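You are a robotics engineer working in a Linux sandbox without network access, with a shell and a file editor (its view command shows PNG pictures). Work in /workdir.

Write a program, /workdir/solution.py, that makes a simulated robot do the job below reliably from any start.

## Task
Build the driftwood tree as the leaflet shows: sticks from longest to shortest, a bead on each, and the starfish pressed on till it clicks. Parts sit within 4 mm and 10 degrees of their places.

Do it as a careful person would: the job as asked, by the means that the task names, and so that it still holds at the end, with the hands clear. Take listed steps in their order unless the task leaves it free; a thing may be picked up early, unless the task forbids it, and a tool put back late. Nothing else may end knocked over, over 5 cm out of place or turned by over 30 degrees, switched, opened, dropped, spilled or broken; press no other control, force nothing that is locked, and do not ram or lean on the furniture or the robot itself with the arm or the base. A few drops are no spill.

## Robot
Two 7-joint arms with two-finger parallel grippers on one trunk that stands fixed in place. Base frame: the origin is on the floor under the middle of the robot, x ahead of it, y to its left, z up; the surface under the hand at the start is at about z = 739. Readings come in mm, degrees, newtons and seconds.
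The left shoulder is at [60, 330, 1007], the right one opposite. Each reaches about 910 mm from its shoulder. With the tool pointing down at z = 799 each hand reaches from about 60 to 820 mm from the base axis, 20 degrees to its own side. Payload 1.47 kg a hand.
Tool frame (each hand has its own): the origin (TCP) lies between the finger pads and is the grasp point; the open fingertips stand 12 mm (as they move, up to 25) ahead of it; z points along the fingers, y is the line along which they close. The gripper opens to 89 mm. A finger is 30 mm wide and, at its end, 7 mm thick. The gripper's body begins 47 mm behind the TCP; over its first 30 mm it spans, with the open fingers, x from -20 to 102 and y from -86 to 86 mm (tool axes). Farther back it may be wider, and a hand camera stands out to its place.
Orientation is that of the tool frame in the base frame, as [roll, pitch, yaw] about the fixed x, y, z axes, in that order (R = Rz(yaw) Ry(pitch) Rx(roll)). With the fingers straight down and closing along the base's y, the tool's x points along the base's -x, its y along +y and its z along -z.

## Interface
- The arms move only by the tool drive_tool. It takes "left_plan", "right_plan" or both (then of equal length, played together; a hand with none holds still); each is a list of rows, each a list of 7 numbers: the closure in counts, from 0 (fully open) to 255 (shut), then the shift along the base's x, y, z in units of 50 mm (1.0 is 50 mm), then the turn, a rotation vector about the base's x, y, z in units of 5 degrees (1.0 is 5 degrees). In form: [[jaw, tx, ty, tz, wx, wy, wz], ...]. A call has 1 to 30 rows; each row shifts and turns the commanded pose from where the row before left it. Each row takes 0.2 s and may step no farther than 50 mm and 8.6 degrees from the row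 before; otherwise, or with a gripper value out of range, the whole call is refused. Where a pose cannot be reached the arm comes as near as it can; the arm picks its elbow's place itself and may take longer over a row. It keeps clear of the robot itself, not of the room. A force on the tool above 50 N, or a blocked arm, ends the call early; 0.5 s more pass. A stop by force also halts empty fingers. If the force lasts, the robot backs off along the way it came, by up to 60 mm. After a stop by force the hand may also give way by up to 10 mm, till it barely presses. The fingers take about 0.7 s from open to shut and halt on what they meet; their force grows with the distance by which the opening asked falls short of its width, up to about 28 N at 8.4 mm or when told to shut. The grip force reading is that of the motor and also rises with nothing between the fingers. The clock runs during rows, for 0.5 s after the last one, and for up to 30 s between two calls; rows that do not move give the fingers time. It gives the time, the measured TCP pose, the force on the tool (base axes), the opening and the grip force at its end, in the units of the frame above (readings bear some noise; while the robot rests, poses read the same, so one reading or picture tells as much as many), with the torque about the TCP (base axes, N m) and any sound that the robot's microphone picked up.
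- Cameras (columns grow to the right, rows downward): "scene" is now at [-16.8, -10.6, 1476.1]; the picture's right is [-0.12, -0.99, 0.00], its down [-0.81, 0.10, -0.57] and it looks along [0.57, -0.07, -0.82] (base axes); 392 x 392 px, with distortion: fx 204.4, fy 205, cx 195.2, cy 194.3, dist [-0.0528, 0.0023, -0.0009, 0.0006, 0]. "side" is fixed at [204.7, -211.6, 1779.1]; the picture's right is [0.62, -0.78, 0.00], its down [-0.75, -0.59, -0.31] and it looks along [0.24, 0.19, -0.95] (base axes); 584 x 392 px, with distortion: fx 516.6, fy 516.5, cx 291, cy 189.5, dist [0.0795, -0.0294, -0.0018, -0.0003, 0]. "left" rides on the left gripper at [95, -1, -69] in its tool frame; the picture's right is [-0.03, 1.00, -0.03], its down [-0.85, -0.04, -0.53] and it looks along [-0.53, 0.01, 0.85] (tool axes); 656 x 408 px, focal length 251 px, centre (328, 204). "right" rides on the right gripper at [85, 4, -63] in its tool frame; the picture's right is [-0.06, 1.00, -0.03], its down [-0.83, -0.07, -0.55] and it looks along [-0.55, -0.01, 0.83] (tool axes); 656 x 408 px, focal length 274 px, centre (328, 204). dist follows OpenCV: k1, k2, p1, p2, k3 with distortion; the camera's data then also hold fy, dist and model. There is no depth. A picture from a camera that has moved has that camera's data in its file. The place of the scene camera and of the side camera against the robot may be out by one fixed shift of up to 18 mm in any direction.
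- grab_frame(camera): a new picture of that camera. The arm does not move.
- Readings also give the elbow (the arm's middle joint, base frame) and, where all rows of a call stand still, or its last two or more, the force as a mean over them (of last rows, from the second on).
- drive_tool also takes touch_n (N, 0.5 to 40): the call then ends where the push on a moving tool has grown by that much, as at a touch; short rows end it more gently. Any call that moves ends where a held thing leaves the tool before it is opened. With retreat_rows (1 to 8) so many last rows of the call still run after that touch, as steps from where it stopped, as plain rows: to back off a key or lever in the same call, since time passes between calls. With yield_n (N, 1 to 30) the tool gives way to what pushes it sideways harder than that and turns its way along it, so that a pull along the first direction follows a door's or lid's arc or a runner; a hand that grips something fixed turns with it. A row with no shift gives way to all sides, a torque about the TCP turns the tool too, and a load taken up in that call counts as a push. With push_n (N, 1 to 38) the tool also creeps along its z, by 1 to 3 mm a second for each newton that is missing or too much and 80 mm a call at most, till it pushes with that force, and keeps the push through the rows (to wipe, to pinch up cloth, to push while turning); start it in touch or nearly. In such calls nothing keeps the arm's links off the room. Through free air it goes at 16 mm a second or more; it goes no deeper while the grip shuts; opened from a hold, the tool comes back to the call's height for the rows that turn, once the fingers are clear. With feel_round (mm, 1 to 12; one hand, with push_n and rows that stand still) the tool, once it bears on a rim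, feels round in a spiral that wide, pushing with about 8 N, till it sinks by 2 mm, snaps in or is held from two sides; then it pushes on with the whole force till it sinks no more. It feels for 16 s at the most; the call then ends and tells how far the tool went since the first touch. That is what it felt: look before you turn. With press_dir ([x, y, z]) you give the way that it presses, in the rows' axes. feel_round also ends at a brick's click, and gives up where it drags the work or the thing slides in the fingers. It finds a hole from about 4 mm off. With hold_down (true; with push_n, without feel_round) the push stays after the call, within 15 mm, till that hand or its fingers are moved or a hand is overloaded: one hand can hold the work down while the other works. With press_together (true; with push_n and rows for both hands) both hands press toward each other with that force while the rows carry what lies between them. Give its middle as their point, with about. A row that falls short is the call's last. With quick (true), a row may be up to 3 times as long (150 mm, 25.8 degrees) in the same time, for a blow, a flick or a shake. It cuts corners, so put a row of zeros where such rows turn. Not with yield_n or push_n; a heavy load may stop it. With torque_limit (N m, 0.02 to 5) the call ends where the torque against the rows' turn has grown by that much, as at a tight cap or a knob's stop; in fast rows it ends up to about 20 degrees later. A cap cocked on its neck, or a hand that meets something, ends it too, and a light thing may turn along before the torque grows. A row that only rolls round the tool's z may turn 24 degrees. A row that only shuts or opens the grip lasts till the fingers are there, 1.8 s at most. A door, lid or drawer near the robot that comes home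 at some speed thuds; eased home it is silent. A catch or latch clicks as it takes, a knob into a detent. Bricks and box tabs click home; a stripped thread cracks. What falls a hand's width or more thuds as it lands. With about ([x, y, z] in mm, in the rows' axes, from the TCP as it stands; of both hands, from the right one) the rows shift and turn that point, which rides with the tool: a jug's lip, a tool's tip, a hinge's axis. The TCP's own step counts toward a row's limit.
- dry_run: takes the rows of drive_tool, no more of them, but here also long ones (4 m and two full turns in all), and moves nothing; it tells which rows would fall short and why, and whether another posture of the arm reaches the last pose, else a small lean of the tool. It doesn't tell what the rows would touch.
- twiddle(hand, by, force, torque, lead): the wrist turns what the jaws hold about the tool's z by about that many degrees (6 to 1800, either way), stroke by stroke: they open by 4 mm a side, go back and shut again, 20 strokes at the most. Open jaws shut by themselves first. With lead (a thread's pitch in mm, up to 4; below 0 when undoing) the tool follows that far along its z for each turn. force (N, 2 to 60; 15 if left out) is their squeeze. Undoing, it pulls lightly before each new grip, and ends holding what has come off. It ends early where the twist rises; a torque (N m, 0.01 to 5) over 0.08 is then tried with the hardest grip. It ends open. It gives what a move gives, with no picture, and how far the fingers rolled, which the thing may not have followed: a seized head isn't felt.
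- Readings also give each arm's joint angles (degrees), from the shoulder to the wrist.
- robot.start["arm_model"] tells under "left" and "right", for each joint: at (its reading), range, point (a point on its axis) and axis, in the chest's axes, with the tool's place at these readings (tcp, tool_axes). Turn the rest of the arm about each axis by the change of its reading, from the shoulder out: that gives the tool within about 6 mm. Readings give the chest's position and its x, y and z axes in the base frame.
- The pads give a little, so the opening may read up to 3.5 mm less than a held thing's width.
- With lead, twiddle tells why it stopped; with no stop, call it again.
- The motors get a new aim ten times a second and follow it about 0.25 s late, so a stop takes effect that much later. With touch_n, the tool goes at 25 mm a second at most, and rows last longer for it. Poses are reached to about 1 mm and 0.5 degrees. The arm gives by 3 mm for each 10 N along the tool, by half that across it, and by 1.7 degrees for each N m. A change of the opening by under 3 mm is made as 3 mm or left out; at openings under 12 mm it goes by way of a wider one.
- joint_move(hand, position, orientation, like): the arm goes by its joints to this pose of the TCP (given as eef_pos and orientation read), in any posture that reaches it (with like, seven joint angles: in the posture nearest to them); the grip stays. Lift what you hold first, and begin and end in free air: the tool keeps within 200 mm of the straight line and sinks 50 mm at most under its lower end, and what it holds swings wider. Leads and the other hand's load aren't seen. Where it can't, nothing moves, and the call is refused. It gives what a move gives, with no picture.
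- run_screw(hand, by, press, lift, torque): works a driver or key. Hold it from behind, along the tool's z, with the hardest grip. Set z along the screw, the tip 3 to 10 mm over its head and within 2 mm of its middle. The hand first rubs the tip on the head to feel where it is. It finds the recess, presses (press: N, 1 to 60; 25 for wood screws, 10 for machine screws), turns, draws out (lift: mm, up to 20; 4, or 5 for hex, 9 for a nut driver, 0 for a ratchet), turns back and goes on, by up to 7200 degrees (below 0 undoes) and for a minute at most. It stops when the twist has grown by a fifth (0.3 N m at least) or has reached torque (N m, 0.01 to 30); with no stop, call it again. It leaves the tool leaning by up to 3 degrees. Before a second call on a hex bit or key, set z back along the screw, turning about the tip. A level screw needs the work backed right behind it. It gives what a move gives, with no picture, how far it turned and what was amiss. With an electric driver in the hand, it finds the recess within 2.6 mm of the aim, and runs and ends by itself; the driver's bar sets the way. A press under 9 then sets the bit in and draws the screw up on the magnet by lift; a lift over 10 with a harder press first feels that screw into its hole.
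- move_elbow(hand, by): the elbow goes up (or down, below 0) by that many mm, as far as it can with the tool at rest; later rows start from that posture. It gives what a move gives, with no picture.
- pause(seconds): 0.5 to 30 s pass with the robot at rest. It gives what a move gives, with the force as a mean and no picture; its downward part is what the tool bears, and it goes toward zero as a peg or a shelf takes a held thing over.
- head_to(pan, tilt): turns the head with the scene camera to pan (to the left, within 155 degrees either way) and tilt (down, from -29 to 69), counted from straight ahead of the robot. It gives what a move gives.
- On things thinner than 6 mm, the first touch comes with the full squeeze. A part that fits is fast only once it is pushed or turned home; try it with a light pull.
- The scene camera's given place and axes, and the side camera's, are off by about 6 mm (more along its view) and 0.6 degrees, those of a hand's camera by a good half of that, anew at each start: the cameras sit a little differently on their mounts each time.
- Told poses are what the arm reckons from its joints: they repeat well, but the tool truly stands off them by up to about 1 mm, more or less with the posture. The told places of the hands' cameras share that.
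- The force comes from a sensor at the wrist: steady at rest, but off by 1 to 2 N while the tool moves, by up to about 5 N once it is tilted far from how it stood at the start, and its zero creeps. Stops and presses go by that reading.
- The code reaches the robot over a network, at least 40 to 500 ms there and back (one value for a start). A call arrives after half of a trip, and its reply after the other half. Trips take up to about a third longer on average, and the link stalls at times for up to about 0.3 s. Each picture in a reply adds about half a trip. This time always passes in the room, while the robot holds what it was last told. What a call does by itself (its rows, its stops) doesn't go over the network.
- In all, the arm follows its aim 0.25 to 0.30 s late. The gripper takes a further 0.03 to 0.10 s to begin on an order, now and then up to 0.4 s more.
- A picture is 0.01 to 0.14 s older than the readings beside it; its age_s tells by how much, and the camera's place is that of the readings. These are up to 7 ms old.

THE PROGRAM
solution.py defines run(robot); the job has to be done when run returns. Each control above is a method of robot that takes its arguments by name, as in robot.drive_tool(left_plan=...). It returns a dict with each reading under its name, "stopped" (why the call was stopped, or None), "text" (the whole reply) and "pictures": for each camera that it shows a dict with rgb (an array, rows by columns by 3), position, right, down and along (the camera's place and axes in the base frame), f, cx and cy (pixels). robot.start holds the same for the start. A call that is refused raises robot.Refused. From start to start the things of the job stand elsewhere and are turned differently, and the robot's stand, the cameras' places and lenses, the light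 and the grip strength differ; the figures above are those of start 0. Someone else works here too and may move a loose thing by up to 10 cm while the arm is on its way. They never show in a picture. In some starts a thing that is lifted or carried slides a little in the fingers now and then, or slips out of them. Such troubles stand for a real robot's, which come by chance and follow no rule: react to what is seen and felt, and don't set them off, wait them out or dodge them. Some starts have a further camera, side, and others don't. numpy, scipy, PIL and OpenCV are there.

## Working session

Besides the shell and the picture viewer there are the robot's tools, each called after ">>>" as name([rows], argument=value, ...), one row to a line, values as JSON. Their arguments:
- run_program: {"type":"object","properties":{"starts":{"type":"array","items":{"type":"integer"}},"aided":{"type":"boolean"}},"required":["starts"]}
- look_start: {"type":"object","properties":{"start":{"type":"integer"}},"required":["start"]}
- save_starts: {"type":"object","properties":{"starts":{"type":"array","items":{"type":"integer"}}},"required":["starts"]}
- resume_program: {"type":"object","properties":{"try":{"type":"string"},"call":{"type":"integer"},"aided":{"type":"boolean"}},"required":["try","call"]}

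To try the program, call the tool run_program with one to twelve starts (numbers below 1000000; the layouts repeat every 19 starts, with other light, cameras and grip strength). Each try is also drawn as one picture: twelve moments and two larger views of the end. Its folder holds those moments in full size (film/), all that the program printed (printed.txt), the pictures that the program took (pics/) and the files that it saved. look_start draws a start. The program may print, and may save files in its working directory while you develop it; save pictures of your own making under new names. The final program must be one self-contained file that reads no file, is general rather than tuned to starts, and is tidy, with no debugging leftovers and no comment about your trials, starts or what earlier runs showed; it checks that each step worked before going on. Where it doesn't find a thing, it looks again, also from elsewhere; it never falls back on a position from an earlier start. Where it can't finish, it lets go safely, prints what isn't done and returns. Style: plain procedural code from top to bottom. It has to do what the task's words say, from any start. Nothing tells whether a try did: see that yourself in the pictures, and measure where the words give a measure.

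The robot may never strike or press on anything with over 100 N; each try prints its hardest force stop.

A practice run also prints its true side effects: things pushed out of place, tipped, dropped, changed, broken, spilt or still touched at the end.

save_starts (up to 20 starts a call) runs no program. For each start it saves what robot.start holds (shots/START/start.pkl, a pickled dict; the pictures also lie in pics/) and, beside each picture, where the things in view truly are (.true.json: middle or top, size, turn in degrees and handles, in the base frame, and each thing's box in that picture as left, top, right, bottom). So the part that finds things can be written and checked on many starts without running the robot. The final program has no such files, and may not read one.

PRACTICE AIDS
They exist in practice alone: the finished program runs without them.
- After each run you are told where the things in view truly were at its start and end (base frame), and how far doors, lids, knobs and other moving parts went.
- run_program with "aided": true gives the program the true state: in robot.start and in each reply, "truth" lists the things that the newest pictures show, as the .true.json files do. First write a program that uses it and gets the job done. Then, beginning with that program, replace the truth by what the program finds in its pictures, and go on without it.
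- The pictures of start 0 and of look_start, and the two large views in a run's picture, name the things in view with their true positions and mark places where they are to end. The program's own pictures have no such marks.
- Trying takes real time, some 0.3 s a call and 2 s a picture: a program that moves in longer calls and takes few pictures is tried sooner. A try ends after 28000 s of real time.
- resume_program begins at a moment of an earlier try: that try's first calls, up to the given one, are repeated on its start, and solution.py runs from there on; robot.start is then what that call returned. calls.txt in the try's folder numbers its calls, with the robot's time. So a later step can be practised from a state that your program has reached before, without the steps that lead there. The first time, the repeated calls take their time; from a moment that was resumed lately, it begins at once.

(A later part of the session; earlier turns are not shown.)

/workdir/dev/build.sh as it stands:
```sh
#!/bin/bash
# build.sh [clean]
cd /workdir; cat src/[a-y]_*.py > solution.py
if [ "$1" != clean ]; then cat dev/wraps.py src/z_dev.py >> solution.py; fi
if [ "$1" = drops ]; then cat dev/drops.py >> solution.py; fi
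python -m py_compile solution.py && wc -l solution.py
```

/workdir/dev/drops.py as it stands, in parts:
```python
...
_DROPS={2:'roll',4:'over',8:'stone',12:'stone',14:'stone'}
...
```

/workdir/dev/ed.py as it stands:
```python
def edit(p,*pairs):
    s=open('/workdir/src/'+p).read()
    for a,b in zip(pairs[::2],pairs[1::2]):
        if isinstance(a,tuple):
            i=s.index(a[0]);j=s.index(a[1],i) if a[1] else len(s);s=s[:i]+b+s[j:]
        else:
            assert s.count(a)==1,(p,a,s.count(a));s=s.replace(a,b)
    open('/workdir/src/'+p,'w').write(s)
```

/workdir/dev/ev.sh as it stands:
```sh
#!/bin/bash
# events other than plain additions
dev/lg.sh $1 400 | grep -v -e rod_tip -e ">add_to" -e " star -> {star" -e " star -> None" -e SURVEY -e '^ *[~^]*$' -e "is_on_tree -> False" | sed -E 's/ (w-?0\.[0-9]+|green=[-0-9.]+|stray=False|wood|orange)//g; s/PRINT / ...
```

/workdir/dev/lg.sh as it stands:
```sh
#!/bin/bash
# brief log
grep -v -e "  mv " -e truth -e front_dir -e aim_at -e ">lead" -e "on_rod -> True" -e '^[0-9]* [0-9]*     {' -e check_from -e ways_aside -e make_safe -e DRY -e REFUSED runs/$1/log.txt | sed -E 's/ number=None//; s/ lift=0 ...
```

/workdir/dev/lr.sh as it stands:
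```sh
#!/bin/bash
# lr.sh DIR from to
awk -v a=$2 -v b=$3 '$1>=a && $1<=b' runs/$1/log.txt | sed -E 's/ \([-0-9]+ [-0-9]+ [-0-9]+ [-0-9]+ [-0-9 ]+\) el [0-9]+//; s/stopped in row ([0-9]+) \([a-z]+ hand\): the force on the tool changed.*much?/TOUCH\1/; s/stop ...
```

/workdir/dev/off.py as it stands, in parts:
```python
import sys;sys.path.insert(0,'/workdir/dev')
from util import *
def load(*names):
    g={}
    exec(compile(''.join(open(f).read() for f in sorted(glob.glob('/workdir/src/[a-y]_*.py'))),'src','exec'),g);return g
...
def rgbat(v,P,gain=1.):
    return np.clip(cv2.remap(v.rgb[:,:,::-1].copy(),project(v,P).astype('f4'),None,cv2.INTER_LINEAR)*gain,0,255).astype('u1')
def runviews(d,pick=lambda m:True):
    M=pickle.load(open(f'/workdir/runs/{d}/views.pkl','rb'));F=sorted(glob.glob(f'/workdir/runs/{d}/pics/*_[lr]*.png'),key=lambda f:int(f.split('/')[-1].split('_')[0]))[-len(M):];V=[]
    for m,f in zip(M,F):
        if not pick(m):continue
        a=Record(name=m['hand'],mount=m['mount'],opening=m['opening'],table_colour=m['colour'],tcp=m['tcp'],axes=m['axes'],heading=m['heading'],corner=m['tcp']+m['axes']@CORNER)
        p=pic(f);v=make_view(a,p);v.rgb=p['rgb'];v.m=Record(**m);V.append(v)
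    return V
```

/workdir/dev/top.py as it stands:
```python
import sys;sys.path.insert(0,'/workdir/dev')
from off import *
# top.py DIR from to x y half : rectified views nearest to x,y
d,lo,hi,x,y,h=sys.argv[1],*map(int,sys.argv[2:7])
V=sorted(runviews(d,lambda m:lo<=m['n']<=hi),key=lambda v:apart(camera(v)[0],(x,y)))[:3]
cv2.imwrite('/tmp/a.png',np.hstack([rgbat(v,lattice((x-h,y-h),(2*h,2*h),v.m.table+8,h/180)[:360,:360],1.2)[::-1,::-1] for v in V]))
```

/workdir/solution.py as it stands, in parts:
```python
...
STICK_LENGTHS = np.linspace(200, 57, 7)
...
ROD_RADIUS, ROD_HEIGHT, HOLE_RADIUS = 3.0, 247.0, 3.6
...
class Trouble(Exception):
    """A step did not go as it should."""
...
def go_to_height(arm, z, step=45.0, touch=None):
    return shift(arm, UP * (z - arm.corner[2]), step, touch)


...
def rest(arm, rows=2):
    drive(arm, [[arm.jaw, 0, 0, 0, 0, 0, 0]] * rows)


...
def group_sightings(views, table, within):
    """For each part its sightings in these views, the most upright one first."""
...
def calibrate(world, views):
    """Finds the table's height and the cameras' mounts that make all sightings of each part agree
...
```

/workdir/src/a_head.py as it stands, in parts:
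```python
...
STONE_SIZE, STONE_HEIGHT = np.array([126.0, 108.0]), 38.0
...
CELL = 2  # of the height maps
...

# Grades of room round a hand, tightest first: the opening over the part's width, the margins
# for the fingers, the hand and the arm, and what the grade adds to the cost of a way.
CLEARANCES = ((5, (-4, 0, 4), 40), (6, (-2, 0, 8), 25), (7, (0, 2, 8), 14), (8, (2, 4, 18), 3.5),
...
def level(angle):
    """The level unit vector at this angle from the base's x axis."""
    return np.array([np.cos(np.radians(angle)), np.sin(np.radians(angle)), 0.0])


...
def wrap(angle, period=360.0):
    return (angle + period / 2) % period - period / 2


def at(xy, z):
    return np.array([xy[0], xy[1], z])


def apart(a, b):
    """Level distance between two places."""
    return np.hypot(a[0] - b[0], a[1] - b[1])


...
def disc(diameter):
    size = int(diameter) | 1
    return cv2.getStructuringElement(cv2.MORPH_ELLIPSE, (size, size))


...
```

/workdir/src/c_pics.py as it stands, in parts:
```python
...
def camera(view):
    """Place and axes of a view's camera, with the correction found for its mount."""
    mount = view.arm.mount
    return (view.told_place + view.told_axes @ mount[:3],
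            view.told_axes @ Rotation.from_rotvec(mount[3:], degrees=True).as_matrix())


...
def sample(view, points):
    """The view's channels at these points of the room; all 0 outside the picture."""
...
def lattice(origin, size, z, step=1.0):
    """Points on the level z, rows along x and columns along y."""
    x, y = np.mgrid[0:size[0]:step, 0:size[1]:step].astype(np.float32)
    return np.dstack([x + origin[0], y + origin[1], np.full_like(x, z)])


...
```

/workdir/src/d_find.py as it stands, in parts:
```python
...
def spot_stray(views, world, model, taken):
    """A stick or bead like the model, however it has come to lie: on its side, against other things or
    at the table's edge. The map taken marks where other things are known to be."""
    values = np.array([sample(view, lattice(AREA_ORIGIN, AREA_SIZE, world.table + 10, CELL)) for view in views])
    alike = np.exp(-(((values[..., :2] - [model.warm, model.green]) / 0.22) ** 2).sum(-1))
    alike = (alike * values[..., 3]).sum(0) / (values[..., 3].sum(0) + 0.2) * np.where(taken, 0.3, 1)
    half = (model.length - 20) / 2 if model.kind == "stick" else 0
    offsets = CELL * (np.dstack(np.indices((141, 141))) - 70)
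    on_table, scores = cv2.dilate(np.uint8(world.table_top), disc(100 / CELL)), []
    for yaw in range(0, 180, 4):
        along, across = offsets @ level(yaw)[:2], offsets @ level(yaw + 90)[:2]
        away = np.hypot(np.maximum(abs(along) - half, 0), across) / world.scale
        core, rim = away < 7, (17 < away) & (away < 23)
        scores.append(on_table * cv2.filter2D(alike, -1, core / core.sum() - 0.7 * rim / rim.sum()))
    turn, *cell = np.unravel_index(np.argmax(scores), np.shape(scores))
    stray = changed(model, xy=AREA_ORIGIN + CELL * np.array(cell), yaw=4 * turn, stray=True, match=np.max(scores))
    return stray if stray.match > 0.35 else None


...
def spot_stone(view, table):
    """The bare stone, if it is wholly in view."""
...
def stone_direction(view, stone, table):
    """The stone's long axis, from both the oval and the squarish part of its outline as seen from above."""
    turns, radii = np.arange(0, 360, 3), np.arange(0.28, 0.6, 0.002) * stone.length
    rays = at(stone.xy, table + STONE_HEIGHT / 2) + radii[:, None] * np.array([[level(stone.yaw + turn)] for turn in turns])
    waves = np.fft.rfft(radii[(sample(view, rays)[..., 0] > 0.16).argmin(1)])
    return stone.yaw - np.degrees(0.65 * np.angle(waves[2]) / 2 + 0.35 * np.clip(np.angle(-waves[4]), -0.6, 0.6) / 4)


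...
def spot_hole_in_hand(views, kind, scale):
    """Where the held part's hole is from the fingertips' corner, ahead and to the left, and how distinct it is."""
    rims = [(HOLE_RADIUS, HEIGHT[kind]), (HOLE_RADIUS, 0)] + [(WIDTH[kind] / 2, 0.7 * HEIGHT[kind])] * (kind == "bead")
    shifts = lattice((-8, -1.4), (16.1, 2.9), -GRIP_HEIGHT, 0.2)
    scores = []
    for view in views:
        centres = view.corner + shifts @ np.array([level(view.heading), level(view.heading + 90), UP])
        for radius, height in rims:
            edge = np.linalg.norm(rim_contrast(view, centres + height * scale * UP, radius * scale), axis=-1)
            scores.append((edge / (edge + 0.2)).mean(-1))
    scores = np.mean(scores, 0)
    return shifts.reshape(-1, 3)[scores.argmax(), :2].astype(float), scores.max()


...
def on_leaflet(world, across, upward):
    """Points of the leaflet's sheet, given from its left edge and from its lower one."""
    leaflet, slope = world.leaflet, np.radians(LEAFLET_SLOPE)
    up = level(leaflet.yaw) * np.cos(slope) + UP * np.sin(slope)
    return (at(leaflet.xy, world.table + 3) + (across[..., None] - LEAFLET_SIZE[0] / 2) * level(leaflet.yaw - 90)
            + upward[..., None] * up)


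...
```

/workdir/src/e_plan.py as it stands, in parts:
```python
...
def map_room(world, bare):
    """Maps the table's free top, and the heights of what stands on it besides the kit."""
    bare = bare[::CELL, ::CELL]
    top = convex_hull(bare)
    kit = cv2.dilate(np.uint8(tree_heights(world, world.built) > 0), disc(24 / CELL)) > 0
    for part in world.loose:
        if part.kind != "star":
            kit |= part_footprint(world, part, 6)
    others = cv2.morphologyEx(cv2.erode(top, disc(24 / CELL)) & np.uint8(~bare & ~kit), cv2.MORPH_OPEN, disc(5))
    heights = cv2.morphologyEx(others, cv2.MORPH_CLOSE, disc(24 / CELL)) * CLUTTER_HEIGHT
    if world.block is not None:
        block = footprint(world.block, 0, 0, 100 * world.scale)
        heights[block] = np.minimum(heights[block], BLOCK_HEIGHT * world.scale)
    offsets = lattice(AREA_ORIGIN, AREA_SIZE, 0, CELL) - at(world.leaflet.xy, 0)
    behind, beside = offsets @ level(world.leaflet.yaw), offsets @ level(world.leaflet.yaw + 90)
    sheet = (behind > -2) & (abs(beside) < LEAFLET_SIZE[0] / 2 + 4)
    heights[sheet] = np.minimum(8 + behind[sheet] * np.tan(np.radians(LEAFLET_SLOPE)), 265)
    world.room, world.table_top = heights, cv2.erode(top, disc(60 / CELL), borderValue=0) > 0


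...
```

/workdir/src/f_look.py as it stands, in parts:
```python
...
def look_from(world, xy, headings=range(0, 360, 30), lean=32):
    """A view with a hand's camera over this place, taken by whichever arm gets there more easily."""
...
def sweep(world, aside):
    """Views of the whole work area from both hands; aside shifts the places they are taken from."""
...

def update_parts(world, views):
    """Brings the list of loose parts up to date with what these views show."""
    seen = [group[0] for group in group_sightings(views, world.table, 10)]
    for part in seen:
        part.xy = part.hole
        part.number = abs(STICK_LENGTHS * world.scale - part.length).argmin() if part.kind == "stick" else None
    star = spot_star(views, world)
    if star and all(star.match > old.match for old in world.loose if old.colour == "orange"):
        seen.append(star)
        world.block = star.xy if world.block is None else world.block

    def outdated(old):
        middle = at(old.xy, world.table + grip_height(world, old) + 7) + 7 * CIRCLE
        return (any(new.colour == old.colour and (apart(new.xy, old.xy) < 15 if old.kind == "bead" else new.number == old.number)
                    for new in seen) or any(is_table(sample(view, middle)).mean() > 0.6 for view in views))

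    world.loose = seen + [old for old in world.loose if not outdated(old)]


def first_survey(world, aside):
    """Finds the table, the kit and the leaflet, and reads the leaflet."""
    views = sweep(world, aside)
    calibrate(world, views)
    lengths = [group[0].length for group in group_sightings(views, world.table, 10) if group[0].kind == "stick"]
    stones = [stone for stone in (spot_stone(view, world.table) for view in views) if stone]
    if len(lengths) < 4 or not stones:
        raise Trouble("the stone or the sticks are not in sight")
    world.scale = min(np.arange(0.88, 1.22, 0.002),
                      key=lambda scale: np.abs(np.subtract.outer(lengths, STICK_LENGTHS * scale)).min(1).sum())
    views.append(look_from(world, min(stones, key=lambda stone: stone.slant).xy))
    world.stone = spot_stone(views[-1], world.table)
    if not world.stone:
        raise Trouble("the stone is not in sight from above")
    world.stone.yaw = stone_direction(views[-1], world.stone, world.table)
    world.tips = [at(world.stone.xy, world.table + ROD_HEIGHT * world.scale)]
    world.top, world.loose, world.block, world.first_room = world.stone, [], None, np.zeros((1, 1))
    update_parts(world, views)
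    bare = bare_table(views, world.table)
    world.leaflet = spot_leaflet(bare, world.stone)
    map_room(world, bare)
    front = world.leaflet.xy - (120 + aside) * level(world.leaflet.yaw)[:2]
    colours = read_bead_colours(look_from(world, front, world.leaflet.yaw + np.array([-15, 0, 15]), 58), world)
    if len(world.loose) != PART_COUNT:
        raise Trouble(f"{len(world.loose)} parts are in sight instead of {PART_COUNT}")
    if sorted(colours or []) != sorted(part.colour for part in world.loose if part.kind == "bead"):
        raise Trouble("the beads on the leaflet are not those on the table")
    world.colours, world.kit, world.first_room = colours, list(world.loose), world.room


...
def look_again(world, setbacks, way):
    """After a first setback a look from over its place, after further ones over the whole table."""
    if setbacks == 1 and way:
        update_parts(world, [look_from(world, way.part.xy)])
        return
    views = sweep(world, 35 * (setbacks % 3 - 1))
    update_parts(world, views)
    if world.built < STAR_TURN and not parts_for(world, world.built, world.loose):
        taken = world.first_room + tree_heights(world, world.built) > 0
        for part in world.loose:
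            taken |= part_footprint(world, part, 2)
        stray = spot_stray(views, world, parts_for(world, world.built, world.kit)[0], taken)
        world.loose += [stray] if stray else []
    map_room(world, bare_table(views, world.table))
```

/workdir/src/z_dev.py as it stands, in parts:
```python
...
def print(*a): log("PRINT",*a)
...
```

```bash
cd /workdir && dev/ev.sh 031_start8 150 | grep "stray ->"; dev/lr.sh 031_start8 81 84 130; echo 15; dev/ev.sh 031_start15 130; dev/lr.sh 031_start15 77 79 130;  dev/lr.sh 031_start15 357 359 130; echo 37; dev/lr.sh 031_start37 248 250 130; echo 38; dev/lr.sh 031_start38 33 35 130; echo 36; dev/lr.sh 031_start36 136 147 260; echo 31;  dev/lr.sh 031_start31 63 70 130
```

```text
109 184 stray -> {[204 382] yaw=96 stick stray=True number=1 match=0.52} 
158 258 stray -> {[202 374] yaw=96 stick stray=True number=1 match=0.56} 
206 323 stray -> {[202 386] yaw=96 stick stray=True number=1 match=0.55} 
254 392 stray -> {[210 296] yaw=92 stick stray=True number=1 match=0.54} 
81 148 mv r [265.8 273.3 731.5] 87 F (-0.9 0.5 0.4) w 40.7 
82 150 mv r [265.8 273.2 731.5] 87 F (-1.0 0.5 0.3) w 23.9 
83 151 mv r [266.1 273.2 757.2] 87 F (-1.0 0.5 0.0) w 23.9 
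84 152 mv r [266.6 272.6 919.5] 88 F (-0.9 0.6 0.0) w 19.6 stopped in row 4 (right hand): the held thing left the tool; the comma 
84 152 PRINT Setback: the fingers are empty.
84 152 >make_safe 
15
27 53 >lay_aside {left {[550 -7.9] yaw=24 bead blue} {c0.32 [549 -5.5 749 -75 30] sh2.5 o38} {c0.0 [537 81 749 -30 30] sh2.5 o38} 
49 94 >lay_aside {right {[347 214] yaw=82 stick number=0} {c0.64 [346 208 749 82 15] sh6.0 o41} {c0.02 [355 115 749 45 15] sh6.0 o
79 148 Setback: the fingers are empty.
87 157 Setback: the next part is not in sight.
104 184 stray -> {[366 130] yaw=36 stick stray=True number=0 match=0.89} 
107 196 >lay_aside {right {[366 130] yaw=36 stick stray=True number=0 match=0.89} {c0.08 [364 128 749 36 30] sh2.5 o41} {c0.01 [35
120 222 >tip_over right {[366 130] yaw=36 stick stray=True number=0 match=0.89} 41
181 344 >lay_aside {left {[474 232] yaw=-80 stick number=1} {c0.89 [473 234 749 -80 30] sh2.5 o41} {c0.68 [437 138 749 30 30] sh2.
359 680 Setback: the fingers are empty.
400 755 >lay_aside {right {[286 -31] yaw=-73 bead white} {c4.08 [309 -38 757 165 -15] sh24 o36} {c0.23 [306 16 757 105 -15] sh24 o
446 837 >lay_aside {right {[555 -116] yaw=-30 stick number=5} {c3.15 [531 -102 749 -30 0.0] sh28 o39} {c0.06 [531 -130 749 30 0.0]
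545 1008 >lay_aside {left {[337 -95] yaw=-39 bead green} {c8.21 [337 -95 749 60 58] o30} {c0.84 [420 80 749 -75 58] o38} c15}
625 1145 The tree is built.
625 1145 JUDGE 0:-2/z+0 1:+0/z+0 2:-1/z+0 3:-2/z+0 4:-2/z-2 5:-2/z-2 6:-3/z-2 7:-3/z+1 loose ()
625 1145 END real 1122 cpu 61
77 144 mv r [359.0 120.3 748.0] 46 F (-0.7 0.8 -1.0) w 24.5 
78 146 mv r [358.7 119.8 773.3] 46 F (-0.9 1.1 -1.5) w 24.5 
79 148 mv r [358.6 120.3 963.6] 46 F (-1.0 0.9 -1.1) w 20.9 stopped in row 5 (right hand): the held thing left the tool; the comma
79 148 PRINT Setback: the fingers are empty.
79 148 >make_safe 
357 676 mv r [253.9 115.6 747.8] 81 F (-0.5 0.5 -0.7) w 41.8 
358 678 mv r [253.9 115.6 747.9] 81 F (-0.4 0.8 -0.4) w 25.2 
359 680 mv r [253.9 114.8 773.0] 81 F (-0.6 0.6 -0.7) w 22.0 stopped in row 3 (right hand): the held thing left the tool; the comm
359 680 PRINT Setback: the fingers are empty.
359 680 >make_safe 
37
248 554 mv l [579.1 236.2 737.2] -94 F (-0.5 0.3 0.5) w 42.4 TOUCH12 
249 555 mv l [578.8 235.9 738.1] -94 F (-0.6 0.3 0.3) w 42.4 
250 557 mv l [578.8 235.9 738.1] -94 F (-0.6 0.3 0.3) w 0.0 
250 557 PRINT Setback: the fingers are empty.
250 557 >make_safe 
38
33 61 mv l [665.0 -50.9 738.6] -75 F (-1.7 -0.7 1.5) w 37.4 TOUCH11 
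34 62 mv l [665.1 -51.1 740.2] -75 F (-1.9 -1.1 0.9) w 37.4 
35 63 mv l [665.1 -51.2 740.4] -75 F (-1.8 -0.9 0.8) w 0.0 
35 63 PRINT Setback: the fingers are empty.
35 63 >make_safe 
36
136 268 mv l [501.0 78.5 837.4] -83 F (0.6 0.1 -0.2) w 42.4 
137 271 mv l [501.9 78.5 1082.5] -83 F (0.4 0.0 0.0) w 42.4 
138 275 mv l [400.2 470.0 1084.2] 0 F (0.4 0.3 -0.1) w 42.4 
139 278 mv r [316.4 89.2 1083.1] 90 F (-0.1 -0.1 -0.3) w 88.8 
140 278 >add_to_tree {arm=right part={xy=[316.7 88.6] yaw=-86.25 warm=0.3 green=0.01 kind=bead colour=white stray=False number=None} grip={cost=0.47 pose=[316.7 88.6 747.4 90.0 56.6] short=0.0 opening=38.89 lift=0.0} end={cost=0.01 pose=[501.8 76.6 836.2 45.0 
141 280 mv r [316.8 87.9 827.9] 90 F (-0.3 -0.1 0.1) w 43.6 
142 280 truth ((stone tre (502.0 77.0 880.0) -106.0 0) (sea glass (317.0 89.0 752.0) 10.0 0))
142 280 check_from_above -> None 
143 282 mv r [317.2 90.0 813.1] 89 F (0.0 -0.4 -0.3) w 39.6 
144 285 mv r [317.2 89.9 757.3] 89 F (-0.1 -0.3 -0.3) w 39.6 
145 288 mv r [317.5 88.8 748.4] 89 F (0.0 -0.1 -0.4) w 39.6 {'right hand out of reach approached as far as the arm can': 'row 8 (row 8: joint 1 7 at its end (1 is at the shoulder); short by 3.0 mm and 0.0 degrees)'}
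145 288 PRINT Setback: the arm fell short of a pose.
145 288 >make_safe 
146 290 mv r [317.4 87.9 1043.7] 89 F (-0.1 -0.3 -0.3) w 39.6 
147 292 mv r [318.3 88.8 1083.6] 90 F (0.0 -0.2 -0.3) w 39.6 
31
63 108 truth ((stone tre (524.0 -56.0 862.0) -115.0 0) (driftwood (548.0 -95.0 1032.0) 65.0 0))
63 108 spot_rod_tip -> ([523.6 -54.9 992.5] 0.73) 
63 108 spot_hole_in_hand -> ([2.2 0.0] 0.73) 
63 108 aim_at_rod -> [522.7 -56.9 993.7 64.4 56.4] 
64 110 mv r [522.3 -56.7 1007.5] 65 F (0.1 -0.4 -0.3) w 24.5 
65 110 mv r [523.3 -56.6 1002.1] 64 F (0.2 -0.3 -0.2) w 24.5 
66 114 mv r [523.7 -56.3 984.5] 64 F (0.2 -0.3 -0.4) w 24.5 
66 114 start_on_rod -> True 
66 114 >lead_down right 775.29 29.79
67 121 mv r [523.3 -56.3 806.2] 64 F (-0.4 0.6 0.3) w 24.5 
68 122 mv r [523.5 -56.8 806.0] 64 F (0.0 -0.5 0.1) w 41.6 
69 123 mv r [523.6 -56.5 825.8] 64 F (0.3 -0.5 -0.1) w 41.6 
70 125 mv r [523.9 -56.4 1064.1] 64 F (0.6 -0.4 0.0) w 41.6 
```

```bash
cd /workdir && python dev/top.py 031_start8 93 109 230 340 150
```

```text
(no output)
```

View /tmp/a.png

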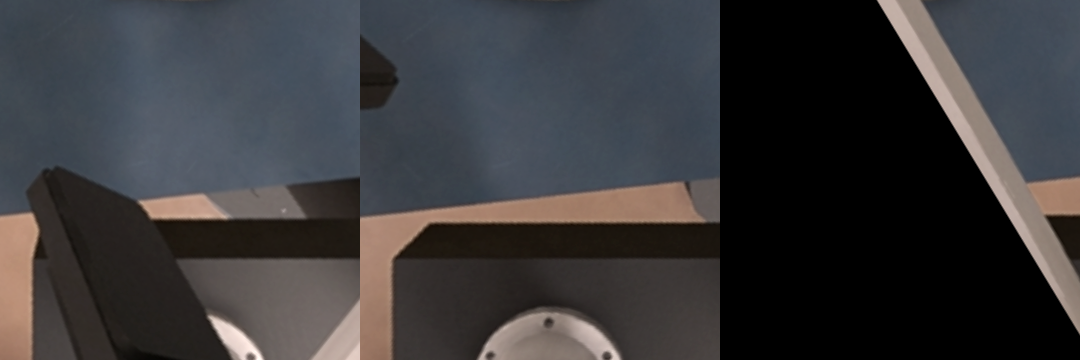

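```bash
cd /workdir && cat > /tmp/e.py <<'E'
import sys;sys.path.insert(0,'/workdir/dev')
from ed import edit
edit('d_find.py',
'''    alike = (alike * values[..., 3]).sum(0) / (values[..., 3].sum(0) + 0.2) * np.where(taken, 0.3, 1)
''','''    alike = (alike * values[..., 3]).sum(0) / (values[..., 3].sum(0) + 0.2)
    alike *= np.where(taken, 0.3, np.where(cv2.dilate(np.uint8(world.table_top), disc(2 * TABLE_MARGIN / CELL)), 1, 0.5))
''',
'''    on_table, scores = cv2.dilate(np.uint8(world.table_top), disc(100 / CELL)), []
''','''    scores = []
''','on_table * cv2.filter2D','cv2.filter2D')
edit('e_plan.py','disc(60 / CELL)','disc(2 * TABLE_MARGIN / CELL)')
edit('a_head.py','\n# Grades of room','TABLE_MARGIN = 30.0  # nothing is laid down this near to its edge\n\n# Grades of room')
E
python /tmp/e.py; cat > /tmp/t.py <<'E'
import sys;sys.path.insert(0,'/workdir/dev')
from off import *
import os
ims=[]
for d in sorted(glob.glob('runs/0[123]*')):
    d=d[5:]
    if not os.path.exists(f'runs/{d}/world.pkl') or d<'017' or d[:3]=='026':continue
    try:w=pickle.load(open(f'runs/{d}/world.pkl','rb'))
    except: continue
    V=runviews(d,lambda m:m['by']=='look_wide' and m['n']<30)
    v=min(V,key=lambda v:apart(camera(v)[0],w.stone.xy));v.arm.mount=w.arms[v.arm.name].mount;v.arm.table_colour=w.arms[v.arm.name].table_colour
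    t=[t for t in v.m.truth if 'base' in t['name']][0];s=spot_stone(v,w.table)
    print(d,'%+.1f %+.1f'%(wrap(s.yaw-t['yaw'],180),wrap(stone_direction(v,s,w.table)-t['yaw'],180)),end=' | ')
    if d in('031_start37','031_start15','031_start35'):
        P=lattice(s.xy-100,(200,200),w.table+19,.5);im=rgbat(v,P,1.3);m=np.uint8(sample(v,P)[...,0]>.16);im[m>cv2.erode(m,disc(3))]=(0,0,255);ims.append(im)
cv2.imwrite('/tmp/a.png',np.hstack(ims))
E
python /tmp/t.py
```

```text
017_start0 +0.0 +0.4 | 017_start1 -1.6 +0.1 | 017_start11 +1.4 +1.0 | 017_start12 -0.5 -1.4 | 017_start18 +0.0 +0.1 | 017_start2 +0.0 +0.1 | 018_start10 -1.2 -1.7 | 018_start13 +0.2 +0.3 | 018_start3 +2.3 +1.7 | 018_start4 +1.4 +1.0 | 018_start6 -0.5 +0.0 | 018_start7 -2.0 -0.6 | 018_start8 +0.2 +0.7 | 018_start9 -0.5 -0.4 | 019_start3 +2.9 +2.1 | 019_start4 +0.0 +0.3 | 020_start10 -0.2 -1.1 | 020_start13 +0.7 +0.6 | 020_start14 +0.1 -0.7 | 020_start15 -4.8 -1.8 | 020_start6 -0.8 +0.5 | 020_start7 -1.7 -0.8 | 020_start8 +0.4 +0.5 | 020_start9 -0.7 -0.6 | 027_start19 +0.4 +0.2 | 028_start20 +2.1 +0.5 | 028_start24 +0.3 +0.1 | 031_start15 -4.3 -1.9 | 031_start21 -1.7 -0.9 | 031_start30 +1.6 +0.7 | 031_start31 -1.5 -0.6 | 031_start35 +0.5 +0.6 | 031_start36 +0.5 +0.4 | 031_start37 +4.3 +3.8 | 031_start38 +0.7 +1.2 | 031_start8 -0.1 +0.3 | 
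```

View /tmp/a.png

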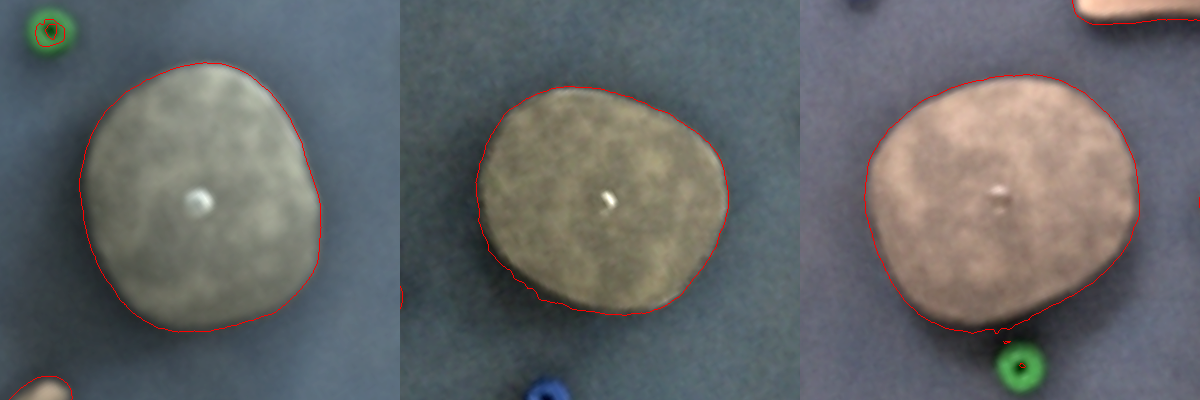

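```bash
cd /workdir && cat > /tmp/t.py <<'E'
import sys;sys.path.insert(0,'/workdir/dev')
from off import *
import os
R=[]
for d in sorted(glob.glob('runs/0[123]*')):
    d=d[5:]
    if not os.path.exists(f'runs/{d}/world.pkl') or d<'017' or d[:3]=='026':continue
    w=pickle.load(open(f'runs/{d}/world.pkl','rb'))
    V=runviews(d,lambda m:m['by']=='look_wide' and m['n']<30)
    v=min(V,key=lambda v:apart(camera(v)[0],w.stone.xy));v.arm.mount=w.arms[v.arm.name].mount;v.arm.table_colour=w.arms[v.arm.name].table_colour
    t=[t for t in v.m.truth if 'base' in t['name']][0];s=spot_stone(v,w.table)
    turns, radii = np.arange(0, 360, 3), np.arange(0.28, 0.6, 0.002) * s.length
    rays = at(s.xy, w.table + STONE_HEIGHT / 2) + radii[:, None] * np.array([[level(s.yaw + turn)] for turn in turns]);S=sample(v,rays)[...,0];r=[s.warm]
    for th in(.16,.5*s.warm,.6*s.warm,.7*s.warm):
        W=np.fft.rfft(radii[(S>th).argmin(1)]);a,b=np.degrees([np.angle(W[2])/2,np.clip(np.angle(-W[4]),-.6,.6)/4])
        r+=[wrap(s.yaw-k*a-(1-k)*b-t['yaw'],180) for k in(.65,.5)]
    R.append(r)
R=np.array(R);print(R[:,0].min(),R[:,0].max());print(R.mean(0).round(2),R.std(0).round(2),abs(R).max(0).round(2),sep='\n')
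E
python /tmp/t.py
```

```text
0.30563682317733765 0.4475552439689636
[0.38 0.13 0.21 0.12 0.19 0.16 0.23 0.21 0.26]
[0.04 1.11 1.04 1.06 0.96 1.04 0.95 0.98 0.92]
[0.45 3.85 3.78 3.38 3.22 3.27 3.08 3.24 3.02]
```

View /workdir/runs/031_start38/film.png

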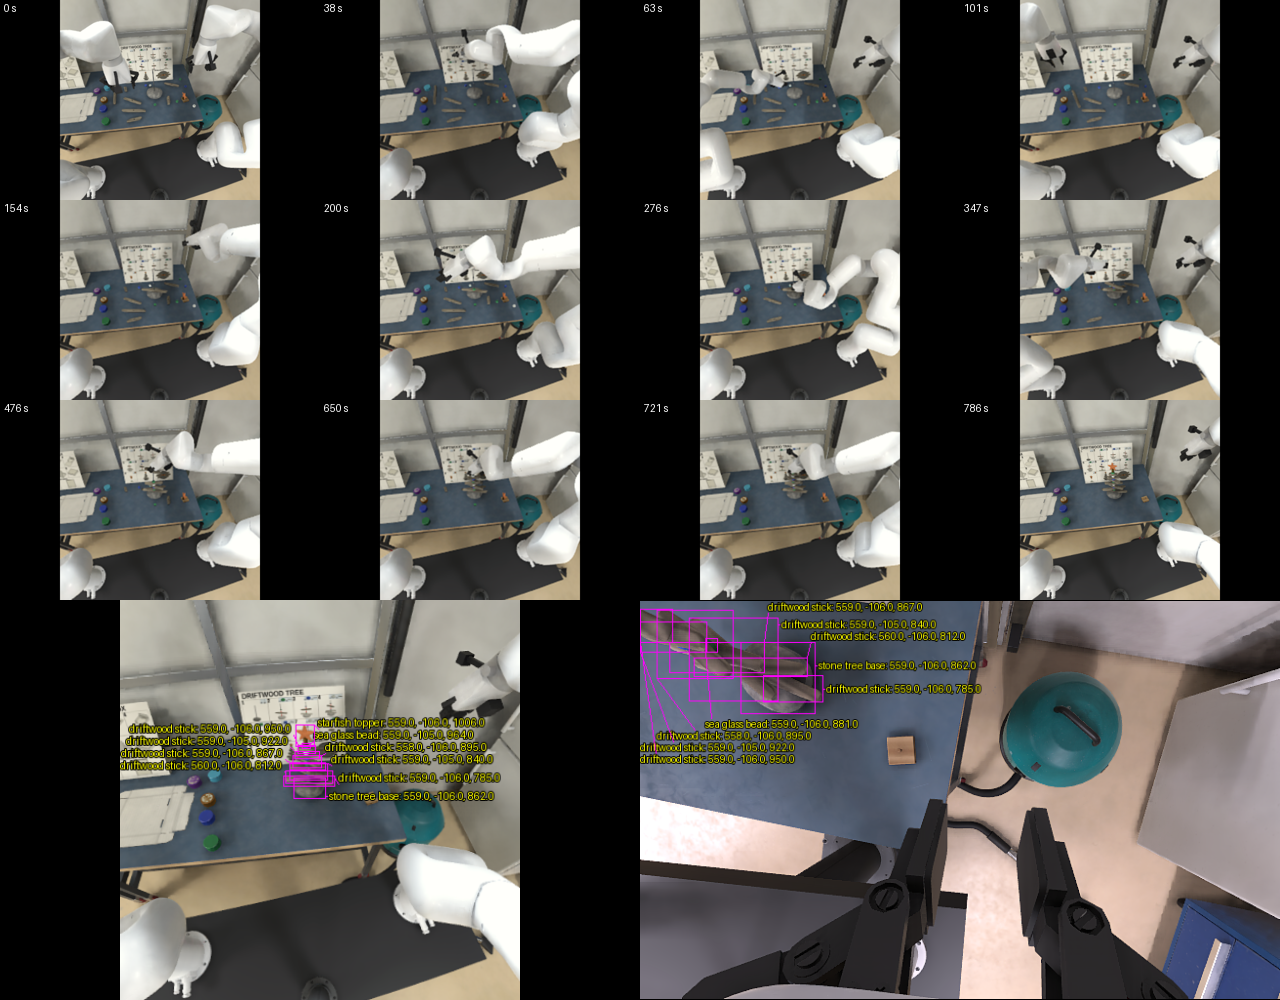

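```bash
cd /workdir && cat > /tmp/e.py <<'E'
import sys;sys.path.insert(0,'/workdir/dev')
from ed import edit
edit('d_find.py','(sample(view, rays)[..., 0] > 0.16)','(sample(view, rays)[..., 0] > 0.6 * stone.warm)',
'np.degrees(0.65 * np.angle(waves[2]) / 2 + 0.35 * np.clip(np.angle(-waves[4]), -0.6, 0.6) / 4)','np.degrees(np.angle(waves[2]) / 2 + np.clip(np.angle(-waves[4]), -0.6, 0.6) / 4) / 2')
E
python /tmp/e.py; cat > dev/leaf.py <<'E'
import sys;sys.path.insert(0,'/workdir/dev')
from off import *
ims=[]
for d in sys.argv[1:]:
    w=pickle.load(open(f'runs/{d}/world.pkl','rb'))
    v=[v for v in runviews(d,lambda m:m['by']=='look_wide' and m['n']<60 and m['axes'][2,0]>.8)][-1]
    up,ac=np.mgrid[297:0:-.7,0:420:.7];im=rgbat(v,on_leaflet(w,ac,up));im=np.uint8(np.clip(im*(225/np.median(im,(0,1))),0,255))
    cv2.putText(im,d[4:]+' '+''.join(c[0] for c in w.colours),(380,22),0,.7,(0,0,255),2);ims.append(im)
cv2.imwrite('/tmp/a.png',np.vstack([np.hstack(ims[i:i+2]) for i in range(0,len(ims),2)]))
E
python dev/leaf.py 031_start30 031_start31 031_start35 031_start37
```

```text
(no output)
```

View /tmp/a.png

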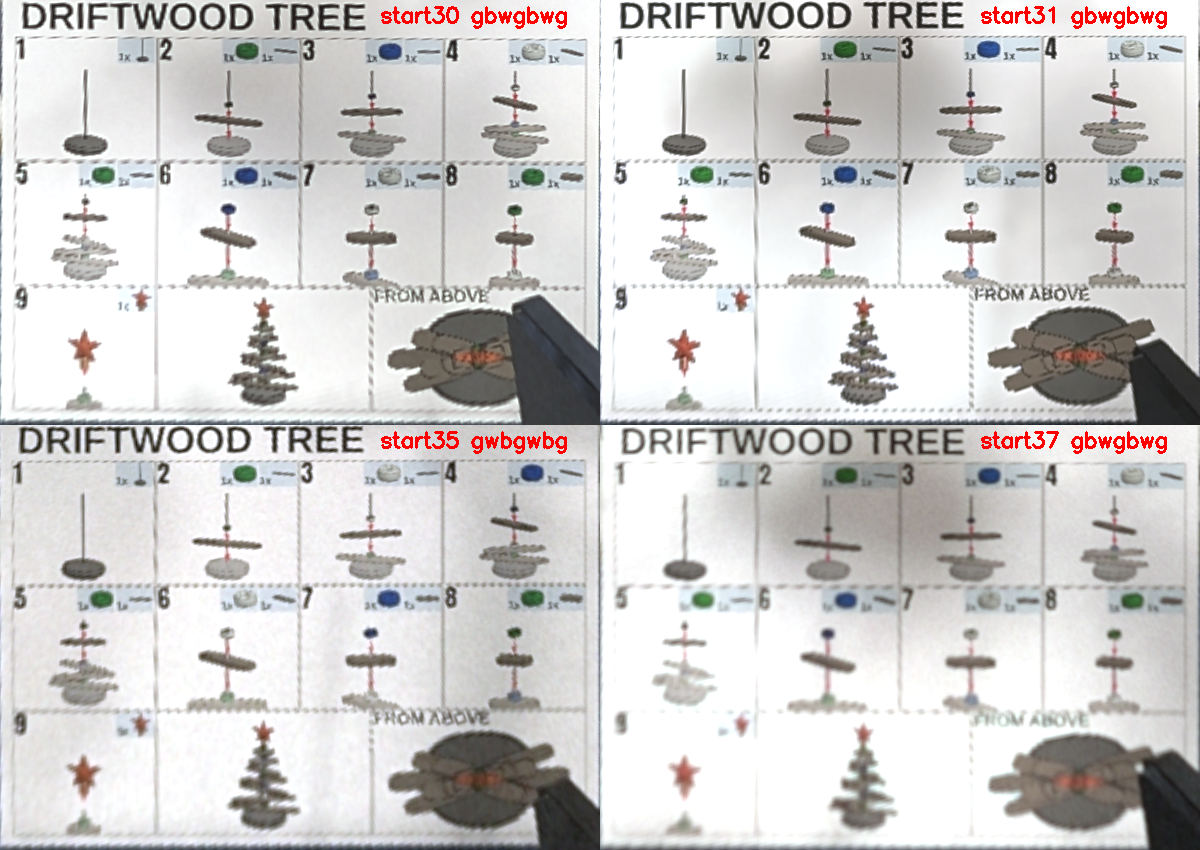

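```bash
cd /workdir && cat > /tmp/e.py <<'E'
import sys;sys.path.insert(0,'/workdir/dev')
from ed import edit
edit('f_look.py',
('def first_survey','    update_parts(world, views)\n    bare'),'''def find_stone(world, views):
    """Finds the bare stone in these views and measures it in one more, from straight above."""
    stones = [stone for stone in (spot_stone(view, world.table) for view in views) if stone]
    if not stones:
        return
    views.append(look_from(world, min(stones, key=lambda stone: stone.slant).xy))
    stone = spot_stone(views[-1], world.table)
    if stone:
        stone.yaw = stone_direction(views[-1], stone, world.table)
        world.stone, world.top, world.tips = stone, stone, [at(stone.xy, world.table + ROD_HEIGHT * world.scale)]


def first_survey(world, aside):
    """Finds the table, the kit and the leaflet, and reads the leaflet."""
    views = sweep(world, aside)
    calibrate(world, views)
    lengths = [group[0].length for group in group_sightings(views, world.table, 10) if group[0].kind == "stick"]
    if len(lengths) < 4:
        raise Trouble("the sticks are not in sight")
    world.scale = min(np.arange(0.88, 1.22, 0.002),
                      key=lambda scale: np.abs(np.subtract.outer(lengths, STICK_LENGTHS * scale)).min(1).sum())
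    world.stone, world.loose, world.block, world.first_room = None, [], None, np.zeros((1, 1))
    find_stone(world, views)
    if not world.stone:
        raise Trouble("the stone is not in sight")
''',
'''    views = sweep(world, 35 * (setbacks % 3 - 1))
''','''    views = sweep(world, 35 * (setbacks % 3 - 1))
    if not world.built:
        find_stone(world, views)
''')
E
python /tmp/e.py; cat > dev/staronly.py <<'E'

# ---- dev only: the starfish alone
_DROPS.clear();_DROPS[14]='stone';_ONCE={'aim':1,'press':1}
_fs2=first_survey
def first_survey(w,a):
    _fs2(w,a);w.built=14
    if int(w.stone.xy[0])%2:_DROPS[14]='fall'
_aim=aim_at_rod
def aim_at_rod(*a):
    r=_aim(*a)
    if _ONCE.pop('aim',0): raise Trouble('TEST aim')
    return r
_ph=press_home
def press_home(arm):
    if _ONCE.pop('press',0): rest(arm);go_to_height(arm,arm.corner[2]-22,1.5,touch=3);return False
    return _ph(arm)
E
dev/build.sh drops; cat dev/staronly.py >> solution.py
```

```text
1608 solution.py
```

>>> run_program(starts=[22,25,28], aided=true)

```text
start 22: the program ran to its end; ended at 486 s after 293 calls; force stops 3, the hardest at 76 N; side effects: none; picture: runs/032_start22/film.png
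truly, at the start (base frame, mm): stone tree base middle [485.0, 62.0, 867.0], turned -79.0 degrees; driftwood stick middle [448.0, 260.0, 751.0], turned -67.0 degrees; sea glass bead middle [365.0, -135.0, 749.0], turned 126.0 degrees; driftwood stick middle [298.0, 220.0, 751.0], turned -76.0 degrees; sea glass bead middle [343.0, 12.0, 749.0], turned -63.0 degrees; driftwood stick middle [581.0, -144.0, 751.0], turned 107.0 degrees; sea glass bead middle [317.0, -105.0, 749.0], turned -34.0 degrees; driftwood stick middle [566.0, 283.0, 751.0], turned 107.0 degrees; sea glass bead middle [245.0, 107.0, 749.0], turned -61.0 degrees; driftwood stick middle [372.0, 181.0, 751.0], turned -84.0 degrees; sea glass bead middle [431.0, -167.0, 749.0], turned -44.0 degrees; driftwood stick middle [502.0, -81.0, 751.0], turned 93.0 degrees; sea glass bead middle [333.0, 57.0, 749.0], turned 14.0 degrees; driftwood stick middle [517.0, 293.0, 751.0], turned -86.0 degrees; sea glass bead middle [368.0, -54.0, 749.0], turned -95.0 degrees; starfish topper middle [519.0, -195.0, 792.0], turned -157.0 degrees
truly, at the end (base frame, mm): stone tree base middle [485.0, 62.0, 867.0], turned -79.0 degrees; driftwood stick middle [448.0, 260.0, 751.0], turned -67.0 degrees; sea glass bead middle [365.0, -135.0, 749.0], turned 126.0 degrees; driftwood stick middle [296.0, 235.0, 751.0], turned -79.0 degrees; sea glass bead middle [345.0, 12.0, 749.0], turned -66.0 degrees; driftwood stick middle [581.0, -144.0, 751.0], turned 107.0 degrees; sea glass bead middle [317.0, -105.0, 749.0], turned -34.0 degrees; driftwood stick middle [566.0, 283.0, 751.0], turned 107.0 degrees; sea glass bead middle [245.0, 107.0, 749.0], turned -61.0 degrees; driftwood stick middle [372.0, 181.0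, 751.0], turned -84.0 degrees; sea glass bead middle [431.0, -167.0, 749.0], turned -44.0 degrees; driftwood stick middle [502.0, -81.0, 751.0], turned 93.0 degrees; sea glass bead middle [332.0, 57.0, 749.0], turned 15.0 degrees; driftwood stick middle [517.0, 293.0, 751.0], turned -86.0 degrees; sea glass bead middle [368.0, -54.0, 749.0], turned -95.0 degrees; starfish topper middle [485.0, 62.0, 1013.0], turned -79.0 degrees

start 25: the program ran to its end; ended at 264 s after 179 calls; force stops 0; side effects: tree star is still touched; picture: runs/032_start25/film.png
truly, at the start (base frame, mm): stone tree base middle [483.0, 0.0, 860.0], turned -122.0 degrees; driftwood stick middle [388.0, 280.0, 744.0], turned 84.0 degrees; sea glass bead middle [305.0, -255.0, 741.0], turned -110.0 degrees; driftwood stick middle [584.0, 139.0, 744.0], turned 68.0 degrees; sea glass bead middle [350.0, -75.0, 741.0], turned 108.0 degrees; driftwood stick middle [519.0, 239.0, 744.0], turned 63.0 degrees; sea glass bead middle [461.0, -282.0, 741.0], turned 140.0 degrees; driftwood stick middle [594.0, -75.0, 744.0], turned -96.0 degrees; sea glass bead middle [324.0, -172.0, 741.0], turned 28.0 degrees; driftwood stick middle [448.0, 204.0, 744.0], turned -88.0 degrees; sea glass bead middle [411.0, -144.0, 741.0], turned 47.0 degrees; driftwood stick middle [332.0, 260.0, 744.0], turned -79.0 degrees; sea glass bead middle [361.0, 139.0, 741.0], turned -63.0 degrees; driftwood stick middle [511.0, -163.0, 744.0], turned 104.0 degrees; sea glass bead middle [335.0, 38.0, 741.0], turned -178.0 degrees; starfish topper middle [577.0, -250.0, 785.0], turned 19.0 degrees
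truly, at the end (base frame, mm): stone tree base middle [483.0, 0.0, 860.0], turned -122.0 degrees; driftwood stick middle [388.0, 280.0, 744.0], turned 84.0 degrees; sea glass bead middle [305.0, -255.0, 741.0], turned -110.0 degrees; driftwood stick middle [584.0, 139.0, 744.0], turned 68.0 degrees; sea glass bead middle [350.0, -75.0, 741.0], turned 108.0 degrees; driftwood stick middle [519.0, 239.0, 744.0], turned 63.0 degrees; sea glass bead middle [461.0, -282.0, 741.0], turned 140.0 degrees; driftwood stick middle [594.0, -75.0, 744.0], turned -96.0 degrees; sea glass bead middle [324.0, -172.0, 741.0], turned 28.0 degrees; driftwood stick middle [448.0, 204.0, 744.0], turned -88.0 degrees; sea glass bead middle [411.0, -144.0, 741.0], turned 47.0 degrees; driftwood stick middle [332.0, 260.0, 744.0], turned -79.0 degrees; sea glass bead middle [361.0, 139.0, 741.0], turned -63.0 degrees; driftwood stick middle [511.0, -163.0, 744.0], turned 104.0 degrees; sea glass bead middle [335.0, 38.0, 741.0], turned -178.0 degrees; starfish topper middle [82.0, -71.0, 747.0], turned -16.0 degrees

start 28: the program ran to its end; ended at 206 s after 146 calls; force stops 0; side effects: tree star on the floor; picture: runs/032_start28/film.png
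truly, at the start (base frame, mm): stone tree base middle [467.0, 77.0, 876.0], turned -110.0 degrees; driftwood stick middle [454.0, 302.0, 746.0], turned -88.0 degrees; sea glass bead middle [385.0, -112.0, 743.0], turned 38.0 degrees; driftwood stick middle [617.0, -28.0, 746.0], turned -76.0 degrees; sea glass bead middle [350.0, -180.0, 743.0], turned -7.0 degrees; driftwood stick middle [602.0, 311.0, 746.0], turned -94.0 degrees; sea glass bead middle [474.0, -208.0, 743.0], turned 55.0 degrees; driftwood stick middle [351.0, 150.0, 746.0], turned 92.0 degrees; sea glass bead middle [375.0, -43.0, 743.0], turned 106.0 degrees; driftwood stick middle [574.0, -65.0, 746.0], turned -83.0 degrees; sea glass bead middle [330.0, -127.0, 743.0], turned -118.0 degrees; driftwood stick middle [308.0, 362.0, 746.0], turned 153.0 degrees; sea glass bead middle [462.0, -27.0, 743.0], turned -114.0 degrees; driftwood stick middle [544.0, 221.0, 746.0], turned -106.0 degrees; sea glass bead middle [353.0, 30.0, 743.0], turned 120.0 degrees; starfish topper middle [483.0, -133.0, 792.0], turned -80.0 degrees
truly, at the end (base frame, mm): stone tree base middle [467.0, 77.0, 876.0], turned -110.0 degrees; driftwood stick middle [454.0, 302.0, 746.0], turned -88.0 degrees; sea glass bead middle [385.0, -112.0, 743.0], turned 38.0 degrees; driftwood stick middle [617.0, -28.0, 746.0], turned -76.0 degrees; sea glass bead middle [350.0, -180.0, 743.0], turned -7.0 degrees; driftwood stick middle [602.0, 311.0, 746.0], turned -94.0 degrees; sea glass bead middle [474.0, -208.0, 743.0], turned 55.0 degrees; driftwood stick middle [351.0, 150.0, 746.0], turned 92.0 degrees; sea glass bead middle [375.0, -43.0, 743.0], turned 106.0 degrees; driftwood stick middle [574.0, -65.0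, 746.0], turned -83.0 degrees; sea glass bead middle [330.0, -127.0, 743.0], turned -118.0 degrees; driftwood stick middle [308.0, 362.0, 746.0], turned 153.0 degrees; sea glass bead middle [462.0, -27.0, 743.0], turned -114.0 degrees; driftwood stick middle [544.0, 221.0, 746.0], turned -106.0 degrees; sea glass bead middle [353.0, 30.0, 743.0], turned 120.0 degrees; starfish topper middle [622.0, -234.0, 5.0], turned -147.0 degrees
```

```bash
cd /workdir && for s in 22 25 28; do dev/ev.sh 032_start$s 150 24; echo; done
```

```text
34 55 DROP stone
38 64 Setback: the fingers are empty.
44 71 star -> {fallen star number=0 [313 107] yaw=337 stray=True match=0.84} 
46 76 >lay_aside {right {fallen star number=0 [313 107] yaw=337 stray=True match=0.84} {c1.95 [314 105 747 -58 15] sh-2.57 o52} {c0.08 [301 -17 747 54
53 90 Setback: the fingers are empty.
74 121 star -> {fallen star number=0 [313 116] yaw=347 stray=True match=0.84} 
76 127 >lay_aside {left {fallen star number=0 [313 116] yaw=347 stray=True match=0.84} {c2.02 [315 114 747 -48 15] sh-2.57 o50} {c0.05 [422 -101 747 -
82 140 Setback: a move was stopped: stopped in row 1 (left hand): the force on the tool passed its limit at 76 N (the readings are from after the stop
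103 167 star -> {fallen star number=0 [312 118] yaw=345 stray=True match=0.86} 
105 174 >lay_aside {right {fallen star number=0 [312 118] yaw=345 stray=True match=0.86} {c3.67 [316 113 747 -50 30] sh-6.07 o50} {c0.63 [303 -15 747 
114 190 Setback: the fingers are empty.
135 221 star -> {fallen star number=0 [313 122] yaw=352 stray=True match=0.85} 
138 230 >lay_aside {right {fallen star number=0 [313 122] yaw=352 stray=True match=0.85} {c14 [337 99 755 136 -15] sh32 o43} {c0.38 [313 -49 755 114 -
144 246 Setback: a move was stopped: stopped in row 2 (right hand): the force on the tool passed its limit at 50 N (the readings are from after the st
165 274 star -> {fallen star number=0 [311 126] yaw=349 stray=True match=0.84} 
168 283 >lay_aside {right {fallen star number=0 [311 126] yaw=349 stray=True match=0.84} {c27 [333 103 755 133 -15] sh32 o42} {c0.09 [296 -32 755 84 -
186 315 star -> {fallen star number=0 [300 3.5] yaw=301 stray=True match=0.86} 
189 321 >lay_aside {left {fallen star number=0 [300 3.5] yaw=301 stray=True match=0.86} {c1.54 [285 29 761 -59 -28] sh30 o50} {c1.81 [414 -25 755 45 6
197 336 Setback: the fingers are empty.
203 345 star -> {fallen star number=0 [299 2.6] yaw=295 stray=True match=0.88} 
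206 352 >lay_aside {right {fallen star number=0 [299 2.6] yaw=295 stray=True match=0.88} {c2.84 [286 30 761 -64 -28] sh30 o50} {c0.94 [416 -26 755 60 
276 466 >press_from_above 
290 483 press_home -> True 
292 486 The tree is built.

33 49 DROP stone
37 55 Setback: the fingers are empty.
43 62 Setback: the next part is not in sight.
60 82 Setback: the next part is not in sight.
77 105 star -> {fallen star number=0 [277 -90] yaw=160 stray=True match=0.86} 
80 116 >lay_aside {left {fallen star number=0 [277 -90] yaw=160 stray=True match=0.86} {c2.71 [306 -100 751 -199 -28] sh30 o52} {c0.87 [340 -12 745 -9
88 131 Setback: the fingers are empty.
109 156 star -> {fallen star number=0 [273 -90] yaw=175 stray=True match=0.85} 
112 167 >lay_aside {left {fallen star number=0 [273 -90] yaw=175 stray=True match=0.85} {c2.39 [304 -93 751 -184 -28] sh30 o52} {c0.96 [322 -12 745 -1
122 187 Setback: the fingers are empty.
143 211 Setback: the next part is not in sight.
160 235 Setback: the next part is not in sight.
177 258 Setback: the next part is not in sight.
178 264 Not done: 0 sticks 0 beads and the starfish are not on the tree.
178 264 JUDGE loose ((drift (388 280 744)) (sea g (305 -255 741)) (drift (584 139 744)) (sea g (350 -75 741)) (drift (519 239 744)) (sea g (461 -282 7
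178 264 END real 207 cpu 31

33 50 DROP fall
36 55 Setback: the fingers are empty.
42 62 Setback: the next part is not in sight.
59 82 Setback: the next part is not in sight.
76 105 Setback: the next part is not in sight.
93 129 Setback: the next part is not in sight.
110 153 Setback: the next part is not in sight.
127 176 Setback: the next part is not in sight.
144 200 Setback: the next part is not in sight.
145 206 Not done: 0 sticks 0 beads and the starfish are not on the tree.
145 206 JUDGE loose ((drift (454 302 746)) (sea g (385 -112 743)) (drift (617 -28 746)) (sea g (350 -180 743)) (drift (602 311 746)) (sea g (474 -208 
145 206 END real 146 cpu 25
```

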